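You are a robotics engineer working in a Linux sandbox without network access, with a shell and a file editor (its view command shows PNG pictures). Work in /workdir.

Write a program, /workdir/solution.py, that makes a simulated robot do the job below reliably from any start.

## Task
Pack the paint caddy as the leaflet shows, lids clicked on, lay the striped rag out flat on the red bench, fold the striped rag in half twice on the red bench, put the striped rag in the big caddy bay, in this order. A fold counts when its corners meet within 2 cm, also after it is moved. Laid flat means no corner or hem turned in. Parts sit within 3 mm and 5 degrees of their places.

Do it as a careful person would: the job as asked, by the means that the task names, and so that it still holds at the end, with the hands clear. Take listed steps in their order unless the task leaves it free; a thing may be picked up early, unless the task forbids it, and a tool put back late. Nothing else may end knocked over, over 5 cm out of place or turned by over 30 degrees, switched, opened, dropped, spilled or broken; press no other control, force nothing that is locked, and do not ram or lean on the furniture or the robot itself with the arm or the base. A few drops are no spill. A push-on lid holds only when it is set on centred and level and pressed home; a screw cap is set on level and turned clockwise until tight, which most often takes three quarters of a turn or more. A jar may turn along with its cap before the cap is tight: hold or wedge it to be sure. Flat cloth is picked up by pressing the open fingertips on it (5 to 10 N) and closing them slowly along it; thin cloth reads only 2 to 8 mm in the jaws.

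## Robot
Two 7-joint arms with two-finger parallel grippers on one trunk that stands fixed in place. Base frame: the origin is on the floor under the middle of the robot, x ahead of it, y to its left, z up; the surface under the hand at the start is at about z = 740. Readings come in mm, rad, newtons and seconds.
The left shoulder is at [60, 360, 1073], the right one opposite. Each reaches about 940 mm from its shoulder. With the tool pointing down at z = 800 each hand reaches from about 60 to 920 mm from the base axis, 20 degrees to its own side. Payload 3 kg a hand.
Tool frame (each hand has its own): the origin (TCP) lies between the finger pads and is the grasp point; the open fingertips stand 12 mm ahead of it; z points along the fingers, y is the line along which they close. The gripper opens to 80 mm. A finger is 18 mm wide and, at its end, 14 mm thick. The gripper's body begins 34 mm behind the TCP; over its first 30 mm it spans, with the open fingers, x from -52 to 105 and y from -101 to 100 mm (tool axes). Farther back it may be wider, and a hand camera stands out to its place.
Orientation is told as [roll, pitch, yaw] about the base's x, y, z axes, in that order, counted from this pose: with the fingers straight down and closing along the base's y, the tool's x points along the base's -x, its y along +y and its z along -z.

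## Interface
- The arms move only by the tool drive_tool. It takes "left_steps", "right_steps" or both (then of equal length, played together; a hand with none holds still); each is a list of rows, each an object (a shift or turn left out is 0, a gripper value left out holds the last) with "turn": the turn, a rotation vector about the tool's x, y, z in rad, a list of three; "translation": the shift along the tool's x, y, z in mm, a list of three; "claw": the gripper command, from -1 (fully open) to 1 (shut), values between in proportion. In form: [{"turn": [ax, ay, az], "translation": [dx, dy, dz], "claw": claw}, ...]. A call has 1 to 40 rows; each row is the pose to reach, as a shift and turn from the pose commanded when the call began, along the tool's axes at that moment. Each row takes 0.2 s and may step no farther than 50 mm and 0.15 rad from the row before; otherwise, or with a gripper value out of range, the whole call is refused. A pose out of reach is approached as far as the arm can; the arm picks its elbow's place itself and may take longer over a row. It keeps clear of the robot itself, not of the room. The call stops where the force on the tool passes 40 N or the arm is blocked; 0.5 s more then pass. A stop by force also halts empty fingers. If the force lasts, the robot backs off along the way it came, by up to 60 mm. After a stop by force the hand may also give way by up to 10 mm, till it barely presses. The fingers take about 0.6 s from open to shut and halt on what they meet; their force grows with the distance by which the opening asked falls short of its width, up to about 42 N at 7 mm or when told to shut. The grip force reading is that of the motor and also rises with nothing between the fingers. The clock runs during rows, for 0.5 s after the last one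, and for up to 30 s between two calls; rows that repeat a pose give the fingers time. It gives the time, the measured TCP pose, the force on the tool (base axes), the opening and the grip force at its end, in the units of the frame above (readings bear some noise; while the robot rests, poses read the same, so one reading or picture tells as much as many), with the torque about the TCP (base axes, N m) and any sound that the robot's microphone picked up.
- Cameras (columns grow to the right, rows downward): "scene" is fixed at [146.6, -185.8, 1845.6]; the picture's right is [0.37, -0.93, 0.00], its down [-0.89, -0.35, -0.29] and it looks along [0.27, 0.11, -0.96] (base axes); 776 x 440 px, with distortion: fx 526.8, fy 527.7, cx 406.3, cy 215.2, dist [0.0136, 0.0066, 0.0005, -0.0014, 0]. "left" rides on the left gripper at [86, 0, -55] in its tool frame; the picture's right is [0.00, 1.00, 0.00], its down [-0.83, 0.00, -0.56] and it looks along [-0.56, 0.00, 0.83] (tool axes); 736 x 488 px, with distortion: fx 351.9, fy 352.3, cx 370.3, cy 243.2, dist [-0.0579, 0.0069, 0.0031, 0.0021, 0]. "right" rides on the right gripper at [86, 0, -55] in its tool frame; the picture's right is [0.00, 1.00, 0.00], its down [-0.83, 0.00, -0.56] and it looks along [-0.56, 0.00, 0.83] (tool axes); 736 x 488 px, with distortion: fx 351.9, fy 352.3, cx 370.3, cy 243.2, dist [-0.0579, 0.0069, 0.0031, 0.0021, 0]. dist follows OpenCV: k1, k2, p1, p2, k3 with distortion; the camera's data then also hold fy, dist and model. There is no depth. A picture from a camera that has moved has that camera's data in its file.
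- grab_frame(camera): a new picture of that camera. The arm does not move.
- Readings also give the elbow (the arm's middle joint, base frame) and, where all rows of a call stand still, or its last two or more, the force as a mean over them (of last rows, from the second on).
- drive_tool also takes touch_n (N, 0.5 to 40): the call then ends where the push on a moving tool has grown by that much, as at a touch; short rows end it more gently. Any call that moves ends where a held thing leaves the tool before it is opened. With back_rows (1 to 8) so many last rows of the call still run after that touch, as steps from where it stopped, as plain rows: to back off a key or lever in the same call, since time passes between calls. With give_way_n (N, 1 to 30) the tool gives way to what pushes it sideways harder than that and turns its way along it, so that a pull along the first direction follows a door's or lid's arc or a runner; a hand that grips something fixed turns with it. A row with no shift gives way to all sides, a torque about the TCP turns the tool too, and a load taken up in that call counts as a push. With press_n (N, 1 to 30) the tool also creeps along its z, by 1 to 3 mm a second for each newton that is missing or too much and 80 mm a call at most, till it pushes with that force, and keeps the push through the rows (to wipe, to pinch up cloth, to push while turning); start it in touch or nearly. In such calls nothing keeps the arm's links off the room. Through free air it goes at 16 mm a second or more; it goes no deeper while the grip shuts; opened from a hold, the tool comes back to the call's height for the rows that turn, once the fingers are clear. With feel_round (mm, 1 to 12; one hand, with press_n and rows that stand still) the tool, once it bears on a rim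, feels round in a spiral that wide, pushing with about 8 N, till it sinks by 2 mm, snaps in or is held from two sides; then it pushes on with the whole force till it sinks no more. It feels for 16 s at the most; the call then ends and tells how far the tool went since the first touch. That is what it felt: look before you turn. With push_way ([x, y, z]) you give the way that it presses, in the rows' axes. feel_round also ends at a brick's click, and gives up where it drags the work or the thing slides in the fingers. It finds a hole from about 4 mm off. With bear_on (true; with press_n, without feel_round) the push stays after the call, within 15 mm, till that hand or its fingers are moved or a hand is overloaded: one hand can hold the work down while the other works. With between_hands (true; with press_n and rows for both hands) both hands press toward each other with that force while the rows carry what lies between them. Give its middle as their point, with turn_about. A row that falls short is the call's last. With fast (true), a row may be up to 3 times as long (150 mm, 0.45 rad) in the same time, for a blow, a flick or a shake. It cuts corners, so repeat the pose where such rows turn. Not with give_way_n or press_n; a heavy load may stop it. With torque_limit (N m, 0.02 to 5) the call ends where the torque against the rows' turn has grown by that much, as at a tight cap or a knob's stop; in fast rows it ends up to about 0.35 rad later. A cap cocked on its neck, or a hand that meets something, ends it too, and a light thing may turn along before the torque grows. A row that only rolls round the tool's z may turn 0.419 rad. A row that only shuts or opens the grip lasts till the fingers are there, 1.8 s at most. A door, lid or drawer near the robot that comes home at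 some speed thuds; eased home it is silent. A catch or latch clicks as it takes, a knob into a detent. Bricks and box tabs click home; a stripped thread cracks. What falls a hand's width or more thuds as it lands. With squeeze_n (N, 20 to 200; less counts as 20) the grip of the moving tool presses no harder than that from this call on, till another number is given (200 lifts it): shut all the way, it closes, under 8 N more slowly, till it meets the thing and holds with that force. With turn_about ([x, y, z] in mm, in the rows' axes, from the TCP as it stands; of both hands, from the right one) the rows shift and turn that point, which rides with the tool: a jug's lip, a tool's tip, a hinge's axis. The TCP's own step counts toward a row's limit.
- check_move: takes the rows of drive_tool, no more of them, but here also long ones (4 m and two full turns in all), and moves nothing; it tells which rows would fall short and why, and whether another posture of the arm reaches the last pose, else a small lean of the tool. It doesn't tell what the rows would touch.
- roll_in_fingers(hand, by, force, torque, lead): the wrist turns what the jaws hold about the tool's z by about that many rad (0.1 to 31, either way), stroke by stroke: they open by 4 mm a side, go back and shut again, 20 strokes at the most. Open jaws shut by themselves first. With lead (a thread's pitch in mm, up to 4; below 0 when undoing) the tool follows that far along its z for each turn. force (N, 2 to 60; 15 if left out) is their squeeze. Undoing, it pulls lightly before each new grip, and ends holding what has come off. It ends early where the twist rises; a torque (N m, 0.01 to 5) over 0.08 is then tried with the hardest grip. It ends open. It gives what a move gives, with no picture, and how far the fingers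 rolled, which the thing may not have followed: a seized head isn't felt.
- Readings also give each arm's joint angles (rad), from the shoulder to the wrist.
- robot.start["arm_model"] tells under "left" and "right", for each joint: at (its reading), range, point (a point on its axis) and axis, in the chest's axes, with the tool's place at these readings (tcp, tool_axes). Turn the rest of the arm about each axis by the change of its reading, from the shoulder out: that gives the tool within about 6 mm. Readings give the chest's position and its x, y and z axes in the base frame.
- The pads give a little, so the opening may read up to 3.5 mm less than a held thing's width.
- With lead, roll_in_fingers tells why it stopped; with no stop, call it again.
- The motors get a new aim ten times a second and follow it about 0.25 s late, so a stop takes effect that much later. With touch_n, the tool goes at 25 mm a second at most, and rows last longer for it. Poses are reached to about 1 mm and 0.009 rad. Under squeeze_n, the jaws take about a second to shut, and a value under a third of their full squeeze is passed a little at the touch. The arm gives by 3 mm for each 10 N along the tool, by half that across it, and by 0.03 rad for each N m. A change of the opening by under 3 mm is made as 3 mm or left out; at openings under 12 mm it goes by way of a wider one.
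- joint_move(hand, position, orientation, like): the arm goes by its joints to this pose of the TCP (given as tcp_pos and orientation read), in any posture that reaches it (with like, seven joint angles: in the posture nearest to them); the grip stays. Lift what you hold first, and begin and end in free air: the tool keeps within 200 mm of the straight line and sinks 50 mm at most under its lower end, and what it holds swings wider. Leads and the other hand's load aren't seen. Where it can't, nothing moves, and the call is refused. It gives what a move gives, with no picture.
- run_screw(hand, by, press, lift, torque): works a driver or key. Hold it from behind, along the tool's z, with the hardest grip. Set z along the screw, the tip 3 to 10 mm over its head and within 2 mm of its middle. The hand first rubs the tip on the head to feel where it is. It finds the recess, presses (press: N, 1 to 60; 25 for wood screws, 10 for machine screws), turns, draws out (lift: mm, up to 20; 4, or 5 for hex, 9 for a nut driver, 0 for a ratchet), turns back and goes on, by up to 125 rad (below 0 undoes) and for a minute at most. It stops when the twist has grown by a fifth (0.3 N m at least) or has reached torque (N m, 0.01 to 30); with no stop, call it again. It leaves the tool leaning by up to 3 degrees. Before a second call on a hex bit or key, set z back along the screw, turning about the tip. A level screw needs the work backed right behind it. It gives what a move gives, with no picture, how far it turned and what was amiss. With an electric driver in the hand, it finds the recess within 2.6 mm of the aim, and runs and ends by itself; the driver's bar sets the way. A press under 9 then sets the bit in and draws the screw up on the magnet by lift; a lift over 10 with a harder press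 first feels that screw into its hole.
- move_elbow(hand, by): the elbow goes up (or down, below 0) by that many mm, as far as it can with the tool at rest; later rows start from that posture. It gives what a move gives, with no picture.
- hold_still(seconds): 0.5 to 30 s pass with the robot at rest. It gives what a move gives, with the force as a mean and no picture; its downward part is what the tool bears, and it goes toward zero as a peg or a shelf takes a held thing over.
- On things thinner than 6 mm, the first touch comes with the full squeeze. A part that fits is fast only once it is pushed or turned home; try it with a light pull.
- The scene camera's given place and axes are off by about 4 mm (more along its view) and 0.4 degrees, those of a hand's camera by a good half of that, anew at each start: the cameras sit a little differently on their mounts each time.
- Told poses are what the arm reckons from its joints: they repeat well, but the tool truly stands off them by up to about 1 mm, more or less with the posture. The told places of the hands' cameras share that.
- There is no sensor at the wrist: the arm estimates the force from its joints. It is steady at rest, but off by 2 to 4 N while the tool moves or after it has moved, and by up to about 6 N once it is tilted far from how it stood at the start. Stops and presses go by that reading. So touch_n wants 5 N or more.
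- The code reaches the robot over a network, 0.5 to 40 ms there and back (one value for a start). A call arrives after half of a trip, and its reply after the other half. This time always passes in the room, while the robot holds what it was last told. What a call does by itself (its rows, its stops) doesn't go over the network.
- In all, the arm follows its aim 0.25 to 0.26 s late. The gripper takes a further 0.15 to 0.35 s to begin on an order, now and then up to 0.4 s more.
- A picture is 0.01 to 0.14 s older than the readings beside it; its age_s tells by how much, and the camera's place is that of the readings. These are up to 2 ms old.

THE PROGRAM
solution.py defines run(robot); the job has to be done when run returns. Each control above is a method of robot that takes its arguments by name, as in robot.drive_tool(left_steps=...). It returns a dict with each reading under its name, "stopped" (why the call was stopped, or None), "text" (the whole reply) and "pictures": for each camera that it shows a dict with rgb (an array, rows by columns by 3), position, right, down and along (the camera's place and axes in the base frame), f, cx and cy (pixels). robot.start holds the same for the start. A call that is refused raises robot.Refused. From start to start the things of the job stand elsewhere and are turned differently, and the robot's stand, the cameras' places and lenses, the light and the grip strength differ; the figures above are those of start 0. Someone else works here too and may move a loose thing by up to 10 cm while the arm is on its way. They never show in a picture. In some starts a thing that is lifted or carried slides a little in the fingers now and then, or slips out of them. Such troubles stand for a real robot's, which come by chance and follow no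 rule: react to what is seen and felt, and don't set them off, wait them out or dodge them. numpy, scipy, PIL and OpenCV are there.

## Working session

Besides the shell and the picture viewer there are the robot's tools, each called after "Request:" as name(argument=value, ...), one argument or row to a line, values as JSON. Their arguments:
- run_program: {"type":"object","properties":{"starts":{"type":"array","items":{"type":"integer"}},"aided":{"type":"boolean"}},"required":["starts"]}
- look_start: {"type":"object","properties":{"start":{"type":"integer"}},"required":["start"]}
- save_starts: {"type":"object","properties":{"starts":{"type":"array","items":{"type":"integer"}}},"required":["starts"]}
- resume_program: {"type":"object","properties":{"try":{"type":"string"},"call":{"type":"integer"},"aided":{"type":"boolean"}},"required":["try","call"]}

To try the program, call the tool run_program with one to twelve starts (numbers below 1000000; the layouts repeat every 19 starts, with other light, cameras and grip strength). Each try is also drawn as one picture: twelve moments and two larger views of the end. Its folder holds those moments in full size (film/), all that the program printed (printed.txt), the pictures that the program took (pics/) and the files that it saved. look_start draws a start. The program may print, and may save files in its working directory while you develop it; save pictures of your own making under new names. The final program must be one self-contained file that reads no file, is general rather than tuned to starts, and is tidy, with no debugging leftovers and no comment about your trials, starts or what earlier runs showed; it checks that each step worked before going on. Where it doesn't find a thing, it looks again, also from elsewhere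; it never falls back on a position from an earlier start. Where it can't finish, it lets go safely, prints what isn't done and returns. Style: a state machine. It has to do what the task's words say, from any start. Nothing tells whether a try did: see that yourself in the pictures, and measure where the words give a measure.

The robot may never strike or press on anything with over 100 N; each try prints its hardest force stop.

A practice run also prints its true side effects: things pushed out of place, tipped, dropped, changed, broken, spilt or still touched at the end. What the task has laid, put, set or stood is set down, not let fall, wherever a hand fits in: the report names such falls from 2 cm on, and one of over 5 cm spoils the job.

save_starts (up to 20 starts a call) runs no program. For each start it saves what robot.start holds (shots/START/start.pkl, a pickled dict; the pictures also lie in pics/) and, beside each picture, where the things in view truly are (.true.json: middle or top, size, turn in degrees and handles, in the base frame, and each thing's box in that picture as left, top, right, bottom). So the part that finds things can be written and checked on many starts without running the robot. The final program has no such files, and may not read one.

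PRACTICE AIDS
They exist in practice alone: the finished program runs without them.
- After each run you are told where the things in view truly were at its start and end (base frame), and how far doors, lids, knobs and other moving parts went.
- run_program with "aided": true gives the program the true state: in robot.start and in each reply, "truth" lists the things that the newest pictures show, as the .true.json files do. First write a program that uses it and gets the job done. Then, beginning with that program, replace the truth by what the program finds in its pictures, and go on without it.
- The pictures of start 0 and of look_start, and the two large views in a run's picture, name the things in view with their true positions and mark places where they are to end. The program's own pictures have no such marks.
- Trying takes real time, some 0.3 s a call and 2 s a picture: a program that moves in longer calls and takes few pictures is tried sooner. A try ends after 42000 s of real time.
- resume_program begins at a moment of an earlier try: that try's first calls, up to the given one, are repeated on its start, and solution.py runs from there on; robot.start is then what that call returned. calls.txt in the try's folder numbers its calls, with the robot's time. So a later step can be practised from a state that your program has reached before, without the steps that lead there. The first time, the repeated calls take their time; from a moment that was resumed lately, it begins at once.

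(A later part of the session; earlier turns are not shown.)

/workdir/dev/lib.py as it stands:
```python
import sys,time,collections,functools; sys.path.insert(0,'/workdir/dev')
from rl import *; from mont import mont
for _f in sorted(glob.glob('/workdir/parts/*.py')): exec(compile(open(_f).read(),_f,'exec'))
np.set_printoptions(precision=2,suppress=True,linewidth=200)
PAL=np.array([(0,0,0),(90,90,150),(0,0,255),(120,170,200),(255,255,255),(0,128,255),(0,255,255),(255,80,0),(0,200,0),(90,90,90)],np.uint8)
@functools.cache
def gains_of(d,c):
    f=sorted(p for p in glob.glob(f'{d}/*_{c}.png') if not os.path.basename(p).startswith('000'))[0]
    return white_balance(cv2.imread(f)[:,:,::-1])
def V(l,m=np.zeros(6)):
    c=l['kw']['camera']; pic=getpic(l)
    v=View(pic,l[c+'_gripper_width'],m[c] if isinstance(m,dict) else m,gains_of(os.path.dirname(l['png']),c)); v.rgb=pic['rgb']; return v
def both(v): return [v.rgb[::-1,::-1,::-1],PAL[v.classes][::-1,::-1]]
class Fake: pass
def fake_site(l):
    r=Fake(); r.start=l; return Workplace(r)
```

```bash
cd /workdir/dev; cat v_fail.py; V=1 python3 s_spread.py 062 | cut -c1-130
```

```text
import re
from lib import *
ims=[]
for d in sorted(glob.glob(f'/workdir/data/{sys.argv[1]}_start*')):
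    L={l['n']:l for l in readlog(d)}; T=open(d+'/printed.txt').read().split('\n'); blocks=[]
    for line in T:
        if line.startswith('=='): blocks.append([line.split()[1]])
        m=re.match(r'\s+#(\d+) ',line)
        if m and blocks and L.get(int(m.group(1)),{}).get('call')=='grab_frame': blocks[-1].append(L[int(m.group(1))])
    for i,B in enumerate(blocks[:-1]):
        if B[0]=='READ_RAG' and blocks[i-1][0]=='SMOOTH_RAG' and blocks[i+1][0] in('SPREAD_RAG','HANG_RAG') and len(B)>1:
            l=B[1]; t=tr(l,'striped rag'); v=V(l)
            c=np.array(t['own_corners'],float)
            mid,size,deg=cv2.minAreaRect(c[:,:2].astype(np.float32)); a=np.radians(deg)+(np.pi/2 if size[0]>size[1] else 0); a=wrap(a,np.pi)
            fr=np.array([*c[:,:2].mean(0),a]); xs,ys=np.arange(185,-185,-1.4),np.arange(260,-260,-1.4)
            loc=np.stack(np.meshgrid(xs,ys,indexing='ij'),-1); w=placed(fr,loc.reshape(-1,2)); cells=np.c_[w,np.full(len(w),743.)]
            px=v.project(cells).reshape(loc.shape).astype(np.float32)
            im=cv2.remap(v.rgb[:,:,::-1].copy(),px[...,0],px[...,1],cv2.INTER_LINEAR)
            for k,q in enumerate(within(fr,c)):
                p=(int((260-q[1])/1.4),int((185-q[0])/1.4)); cv2.circle(im,p,3,(0,255,0),1); cv2.putText(im,f'{k}:{q[2]-740:.0f}',(p[0]-20,p[1]+(18 if q[0]<0 else -8)),0,0.45,(0,255,255),1)
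            cv2.putText(im,f"{d[-3:]} #{l['n']} {t['lies_open']}",(120,14),0,0.5,(255,255,255),1)
            ims.append(im)
print(len(ims))
for k in range(0,len(ims),20): mont(ims[k:k+20],f'/workdir/view/sp{k//20}.png',5,1.0)
211 310 0 SPAN held [3, 0] face -1 way  1 OK 0.98   0  -8 z 9 |   3   1 z 1 |  -2  -6 z 1 |   0   1 z11
211 517 1 SPAN held [3, 0] face -1 way  1 -- 0.83  -1   1 z 2 |  -0   1 z 1 | 124  38 z 1 |  44   7 z27
211 545 1 SPRE held [3, 0] face  1 way -1 -- 0.89  40   2 z 5 |  20   0 z18 |   2  -0 z12 |   6   6 z 1
211 591 1 SPRE held [2, 1] face -1 way -1 OK 0.99  -1  -3 z 1 |  -0  -1 z 1 |  -2  -7 z 1 |  -1  -2 z11
211 835 2 SPAN held [1, 2] face  1 way -1 -- 0.4   0 139 z18 | 182 134 z18 |   0   0 z20 |  54 122 z 1
211 922 2 SPAN held [1, 2] face  1 way -1 -- 0.84   0  -2 z10 |  52   2 z 3 |  58   7 z 1 |  34  -1 z 1
213 320 0 SPAN held [2, 1] face  1 way  1 OK 1.0  -2  -2 z 1 |  -2  -5 z 1 |  -2  -2 z 9 |  -3  -3 z 1
213 564 1 SPAN held [1, 2] face  1 way -1 OK 0.97   2  -6 z 1 |   2   2 z 9 |  -1   2 z10 |  -1  -4 z 7
213 867 2 SPAN held [3, 0] face -1 way  1 -- 0.97  -1  -3 z10 |  31  30 z 1 |  -0  -3 z 8 |   2   1 z 1
213 913 2 SPRE held [3, 0] face  1 way -1 OK 0.97  -1  -6 z 1 |  14   3 z18 |   0  -1 z 1 |   3   1 z16
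214 416 0 SPAN held [1, 2] face -1 way  1 -- 0.98  -1  -1 z 1 |   0   1 z 8 |  -1  -3 z 5 |  13  12 z 1
214 444 0 SPRE held [1, 2] face  1 way -1 -- 0.86   1   1 z 1 |  45   9 z24 |   1   5 z12 |  50  32 z13
214 491 0 SPRE held [0, 3] face -1 way -1 -- 0.98  -1  -2 z10 |  -0   0 z 9 |  -1  -2 z 3 |  32  37 z 6
214 539 0 SPRE held [1, 2] face  1 way -1 -- 0.99  -7  -2 z 1 |   1   2 z 1 |  -0  -3 z 4 |   3   3 z22
214 596 0 SPAN held [0, 3] face -1 way -1 -- 0.9   0  16 z 6 |  40   1 z13 |   0   0 z 7 |  41   2 z25
214 642 0 SPRE held [1, 2] face  1 way -1 OK 0.99  -2  -7 z 1 |   0   1 z 1 |  -2  -6 z 3 |   0   1 z 9
214 833 1 SPAN held [0, 3] face  1 way  1 -- 0.99  -0  -3 z 1 |  14  18 z 1 |  -4 -11 z 1 |  -1   0 z 6
214 880 1 SPRE held [0, 3] face -1 way -1 OK 0.99  -0  -6 z12 |   6   1 z12 |  -4  -3 z 8 |   0   2 z 8
216 322 0 SPAN held [2, 1] face  1 way  1 -- 0.91  -2  -0 z 1 |  -1  -0 z 2 |  -1  -3 z22 |  68   1 z 1
216 368 0 SPRE held [2, 1] face -1 way -1 OK 0.99  -2  -9 z 9 |  -0   1 z12 |  -1  -2 z 1 |   1   1 z 1
216 731 1 SPAN held [3, 0] face  1 way -1 OK 0.97   1  -5 z 1 |   8  -2 z 1 |   1  -4 z 9 |   1  -2 z12
216 873 2 SPAN held [3, 0] face  1 way -1 -- 0.88 107  12 z 4 |   1  -1 z 1 |   0  -2 z 3 |  13   6 z16
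217 305 0 SPAN held [3, 0] face  1 way -1 OK 0.99  -0  -3 z 4 |   2   1 z 1 |  -4  -7 z 8 |  -0   1 z 1
217 442 1 SPAN held [2, 1] face -1 way -1 -- 0.84   0   1 z 1 |  86   8 z16 |   1  12 z 1 |  32   1 z23
217 492 1 SPRE held [3, 0] face  1 way -1 -- 0.99  -0  -9 z 9 |  15   7 z 1 |  -2  -0 z12 |  -0   1 z 1
217 542 1 SPRE held [3, 0] face  1 way -1 -- 1.0  -0 -11 z 7 |  15   6 z 1 |  -2  -0 z12 |  -0   1 z 1
217 593 1 SPRE held [3, 0] face  1 way -1 -- 1.0  -1  -5 z 9 |  15   5 z 1 |  -2  -1 z12 |  -0   1 z 1
217 680 1 SPAN held [2, 1] face -1 way -1 OK 0.99   2  -7 z 1 |   2   3 z15 |  -1   1 z 1 |  -1  -1 z13
217 730 2 FOLD held [3, 0] face  1 way -1 OK 0.99   2  -4 z13 |   2  -3 z 1 |  -2  -3 z 9 |  -2  -5 z 1
217 850 3 SPAN held [1, 2] face  1 way -1 -- 0.98  -0  -3 z 8 |   2   2 z 4 |  -2  -7 z14 |  36   9 z 1
217 900 3 SPRE held [1, 2] face  1 way -1 OK 1.0  -2  -6 z 8 |  -3  -4 z 1 |   1  -3 z12 |   1  -3 z 1
218 322 0 SPAN held [2, 1] face -1 way -1 OK 0.98  -2  -3 z 5 |   1  14 z17 |  -1  -6 z 6 |   1   1 z 3
218 417 1 SPAN held [0, 3] face -1 way -1 -- 0.87   1  70 z14 |   1  67 z10 |   1  47 z 7 |  34   0 z25
218 444 1 SPRE held [0, 3] face  1 way  1 -- 0.89  -3  63 z 1 |  -2  66 z 5 |  -3  -0 z 5 |  -2  17 z 3
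218 472 1 SPRE held [0, 3] face -1 way -1 -- 0.9   1  28 z13 |   1  50 z10 |  19   1 z11 |   1  54 z24
218 500 1 SPRE held [1, 2] face  1 way -1 -- 0.91  -1   2 z 1 |  -3  32 z 3 |  27   8 z 1 |  -0  49 z 1
218 603 1 SPAN held [0, 3] face -1 way -1 -- 0.84   1  36 z13 |  82   0 z 1 |   1   4 z 1 |  85 -10 z27
218 649 1 SPRE held [1, 2] face  1 way -1 -- 0.98   0  -0 z 5 |   8   0 z 1 |   0  -5 z12 |  10   2 z21
218 677 1 SPRE held [0, 3] face -1 way -1 -- 0.83   0  21 z24 |  83  17 z 1 |   0   1 z 1 |  72  17 z32
218 705 1 SPRE held [1, 2] face  1 way -1 -- 0.93  56   0 z 2 |   1  -1 z 3 |  17  -7 z17 |   2  11 z16
218 763 1 SPAN held [0, 3] face -1 way -1 -- 0.87   1   8 z20 |  52  -1 z16 |  21  -0 z 1 |  62   1 z14
218 809 1 SPRE held [1, 2] face  1 way -1 -- 0.97  -1  -7 z 1 |   8  11 z 1 |  -0  -4 z12 |   5   2 z 5
218 837 1 SPRE held [0, 3] face -1 way -1 -- 0.88   1   9 z31 |  42   1 z 4 |   1   8 z 1 |  27  19 z36
218 884 1 SPRE held [1, 2] face  1 way -1 -- 0.97  -2  -4 z 4 |  13   6 z 1 |  -1  -3 z12 |   3   2 z 8
218 941 1 SPAN held [0, 3] face -1 way -1 -- 0.82  22  50 z28 |  82   8 z 9 |   1   2 z 1 |  74   0 z25
219 292 0 SPAN held [2, 1] face  1 way  1 -- 0.95   5  -3 z 1 |   3   2 z15 |   1   2 z17 |  26  -3 z 1
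219 319 0 SPRE held [3, 0] face -1 way  1 -- 0.95   0  -8 z13 |  22  -1 z 1 |   1  -4 z 1 |   7  -1 z15
219 365 0 SPRE held [3, 0] face  1 way -1 OK 0.98   1  -4 z 1 |   2  -1 z11 |  -0  -7 z11 |   0  -1 z 1
219 505 1 SPAN held [3, 0] face  1 way -1 -- 0.87   2  26 z 1 |  21  -5 z12 |   2  -1 z14 |  36  -1 z28
219 552 1 SPRE held [2, 1] face -1 way -1 OK 0.98  -1  -2 z 5 |  -1  -2 z 1 |  -1  -2 z 1 |  -1  -2 z 7
219 693 2 SPAN held [2, 1] face -1 way -1 -- 0.88   0  -3 z 4 |  62  31 z13 |   1  27 z26 |  25  -3 z 7
219 739 2 SPRE held [3, 0] face  1 way -1 -- 0.97  -1  -4 z 2 |  43  36 z 1 |  -2  -1 z 8 |  -0  -1 z 6
219 766 2 SPRE held [3, 0] face -1 way  1 -- 0.92  -0  -5 z 3 |  50  19 z 1 |   1  -0 z 1 |   2  -1 z14
219 794 2 SPRE held [3, 0] face  1 way -1 -- 0.88   0  21 z27 |  55   2 z 1 |   1  11 z11 |  33   1 z32
219 852 2 SPAN held [0, 3] face -1 way -1 -- 0.93   1   3 z13 |  31   3 z12 |   6   4 z 1 |   2   3 z15
219 880 2 SPRE held [0, 3] face  1 way  1 -- 0.88   0  17 z21 |  48   2 z 1 |   1  11 z13 |  26   1 z31
220 479 0 SPAN held [1, 2] face -1 way  1 -- 0.78  28   1 z 7 |   1   1 z13 |  76  18 z22 |  86   1 z10
220 524 0 SPRE held [0, 3] face  1 way  1 -- 0.99   0  -7 z 6 |  23  12 z 1 |  -3   0 z 1 |  -2  -1 z 3
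220 570 0 SPRE held [0, 3] face -1 way -1 -- 0.97  -1  -4 z 1 |  19   1 z18 |  -1  -3 z 1 |   1   1 z12
220 615 0 SPRE held [0, 3] face  1 way  1 OK 0.99   0  -4 z 7 |   0  -2 z 1 |  -2  -3 z 1 |  -2  -6 z 1
220 877 1 SPAN held [0, 3] face -1 way -1 -- 0.89  -0  26 z28 |  62  19 z11 |   0   0 z 9 |  32  10 z21
222 312 0 SPAN held [1, 2] face  1 way -1 -- 0.98  -3  -2 z 1 |   0   1 z10 |  -1  -4 z14 |  18  15 z 1
222 376 0 SPRE held [0, 3] face -1 way -1 OK 1.0  -2  -4 z11 |  -0   0 z 1 |   1  -9 z 1 |   3  -0 z15
222 646 1 SPAN held [1, 2] face  1 way -1 -- 0.9   2   9 z 1 |  11   2 z16 |  27   8 z31 |  54   1 z 1
222 674 1 SPRE held [0, 3] face -1 way -1 -- 0.94  -0  -0 z16 |  34  -1 z 1 |   0  -6 z 1 |  20   0 z17
222 702 1 SPRE held [0, 3] face -1 way -1 -- 0.95   0  -3 z12 |  14  -0 z 1 |  -0  -8 z 1 |  19  -0 z14
222 730 1 SPRE held [0, 3] face -1 way -1 -- 0.93   1   4 z 4 |   1 -10 z 1 |   1  -1 z 1 |  19   7 z12
222 788 1 SPAN held [3, 0] face  1 way -1 -- 0.87   1  17 z 5 |  50  -0 z12 |   3   1 z12 |  13  -0 z 1
222 834 1 SPRE held [2, 1] face -1 way -1 OK 0.98  -3  -1 z 3 |  -0   1 z 4 |  -1  -5 z 1 |   1   2 z10
223 289 0 SPAN held [2, 1] face  1 way  1 -- 0.79  14   0 z 1 |   1  40 z14 |  98  32 z13 |   0  61 z 2
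223 334 0 SPRE held [3, 0] face -1 way  1 OK 0.98  -1  -1 z 8 |  -0  -1 z 1 |   1  -4 z17 |   2   1 z17
223 517 1 SPAN held [0, 3] face -1 way -1 -- 0.83  -0  -0 z 5 |  62   5 z 1 |  -0  15 z 9 |  94  33 z12
223 563 1 SPRE held [1, 2] face  1 way -1 -- 0.96   1   2 z 1 |  31   2 z18 |   2   4 z 1 |  11   9 z 1
223 608 1 SPRE held [1, 2] face -1 way  1 -- 0.98  -2  -2 z11 |   1   6 z 1 |  -2  -3 z10 |  15   3 z24
223 658 1 SPRE held [1, 2] face  1 way -1 -- 0.99  -0 -10 z 1 |   2   0 z 8 |  -0  -3 z 1 |  12  16 z 1
223 775 1 SPAN held [0, 3] face -1 way -1 -- 0.81   1   1 z 5 |  42   2 z 1 |   1   7 z 6 |  84  15 z 4
223 803 1 SPRE held [1, 2] face  1 way -1 -- 0.95   1   1 z 2 |  20   2 z11 |   1   2 z17 |  31  18 z 1
223 831 1 SPRE held [0, 3] face -1 way -1 -- 0.93  16  -0 z17 |   3  16 z 4 |  65  -1 z 1 |   1   1 z14
223 858 1 SPRE held [0, 3] face  1 way  1 -- 0.9  22  -2 z22 |  24   2 z12 |   0   2 z11 |   0  -1 z 1
223 916 1 SPAN held [2, 1] face -1 way -1 -- 0.92  -0  -6 z 9 |  64   4 z 5 |   1   1 z 7 |  11  -1 z15
224 377 0 SPAN held [2, 1] face -1 way -1 -- 0.93   2   9 z 7 |   0  -3 z 5 |   3   0 z 1 |  54  -1 z12
224 422 0 SPRE held [3, 0] face  1 way -1 -- 0.84  71   2 z13 |   0  -4 z10 |   0  -4 z14 |  70   7 z14
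224 477 0 SPRE held [2, 1] face -1 way -1 OK 0.99  -2  -4 z 8 |   1   1 z 2 |  -0  -4 z 1 |   2   1 z13
224 723 1 SPAN held [1, 2] face  1 way -1 -- 0.81  -1   1 z 3 |  -1   2 z10 |  81   4 z 2 |  54  33 z 1
224 751 1 SPRE held [0, 3] face -1 way -1 -- 0.89   0  17 z 9 |  32  -1 z 1 |  -0  -6 z 3 |  59   8 z19
224 802 1 SPRE held [1, 2] face  1 way -1 -- 0.98  -2  -2 z 1 |   1   3 z11 |  -1 -11 z10 |  13   9 z 1
224 852 1 SPRE held [0, 3] face -1 way -1 OK 0.99  -0  -1 z13 |  -1  -3 z 1 |  -0  -9 z 1 |  -1  -2 z12
225 307 0 SPAN held [2, 1] face -1 way -1 -- 0.82  36   0 z 1 |  77   1 z 3 |   0   1 z 3 |  61   0 z 1
225 335 0 SPRE held [3, 0] face  1 way -1 -- 0.87 113  -0 z 3 |  27  -1 z 1 |  38  -3 z 1 |   1  33 z16
225 364 0 SPRE held [2, 1] face -1 way -1 -- 0.8   2   2 z 1 | 105  -4 z 2 |   2  27 z 2 |  78  -1 z 1
225 393 0 SPRE held [2, 1] face  1 way  1 -- 0.85   2   1 z13 |  75  -1 z 1 |   3   6 z 1 |  42  -5 z15
225 449 0 SPAN held [1, 2] face -1 way  1 -- 0.81  -0  -2 z 9 |  74  11 z 2 |  -0  18 z 5 |  62  -1 z 1
225 498 0 SPRE held [0, 3] face  1 way  1 -- 0.97  -1  -8 z 5 |  28  28 z 1 |  -1  -7 z 1 |   1   1 z12
225 546 0 SPRE held [0, 3] face -1 way -1 -- 0.98  -0 -10 z 5 |   7   2 z 2 |  -2  -2 z12 |   0   7 z 2
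225 595 0 SPRE held [0, 3] face  1 way  1 OK 0.98  -3  -9 z 9 |  -0   0 z 8 |  -2  -4 z 1 |  -0   1 z11
225 840 1 SPAN held [2, 1] face  1 way  1 -- 0.84  54   1 z 3 |   1  33 z 5 |  87  -0 z39 |   1   2 z 1
225 889 1 SPRE held [3, 0] face -1 way  1 OK 0.99  -0  -1 z 7 |  -1  -4 z 1 |   6  -2 z19 |   2  -2 z10
('first', (0, 3), -1) 1 12
('first', (0, 3), 1) 3 7
('first', (1, 2), -1) 2 10
('first', (1, 2), 1) 2 12
('re', (0, 3), -1) 5 18
('re', (0, 3), 1) 4 17
('re', (1, 2), -1) 5 7
('re', (1, 2), 1) 2 14
```

```bash
cd /workdir && wc -l parts/*.py
```

```text
   235 parts/10_motion.py
   531 parts/20_sight.py
   284 parts/30_cell.py
   602 parts/40_pack.py
   174 parts/45_cloth.py
   705 parts/50_rag.py
    54 parts/90_main.py
  2585 total
```

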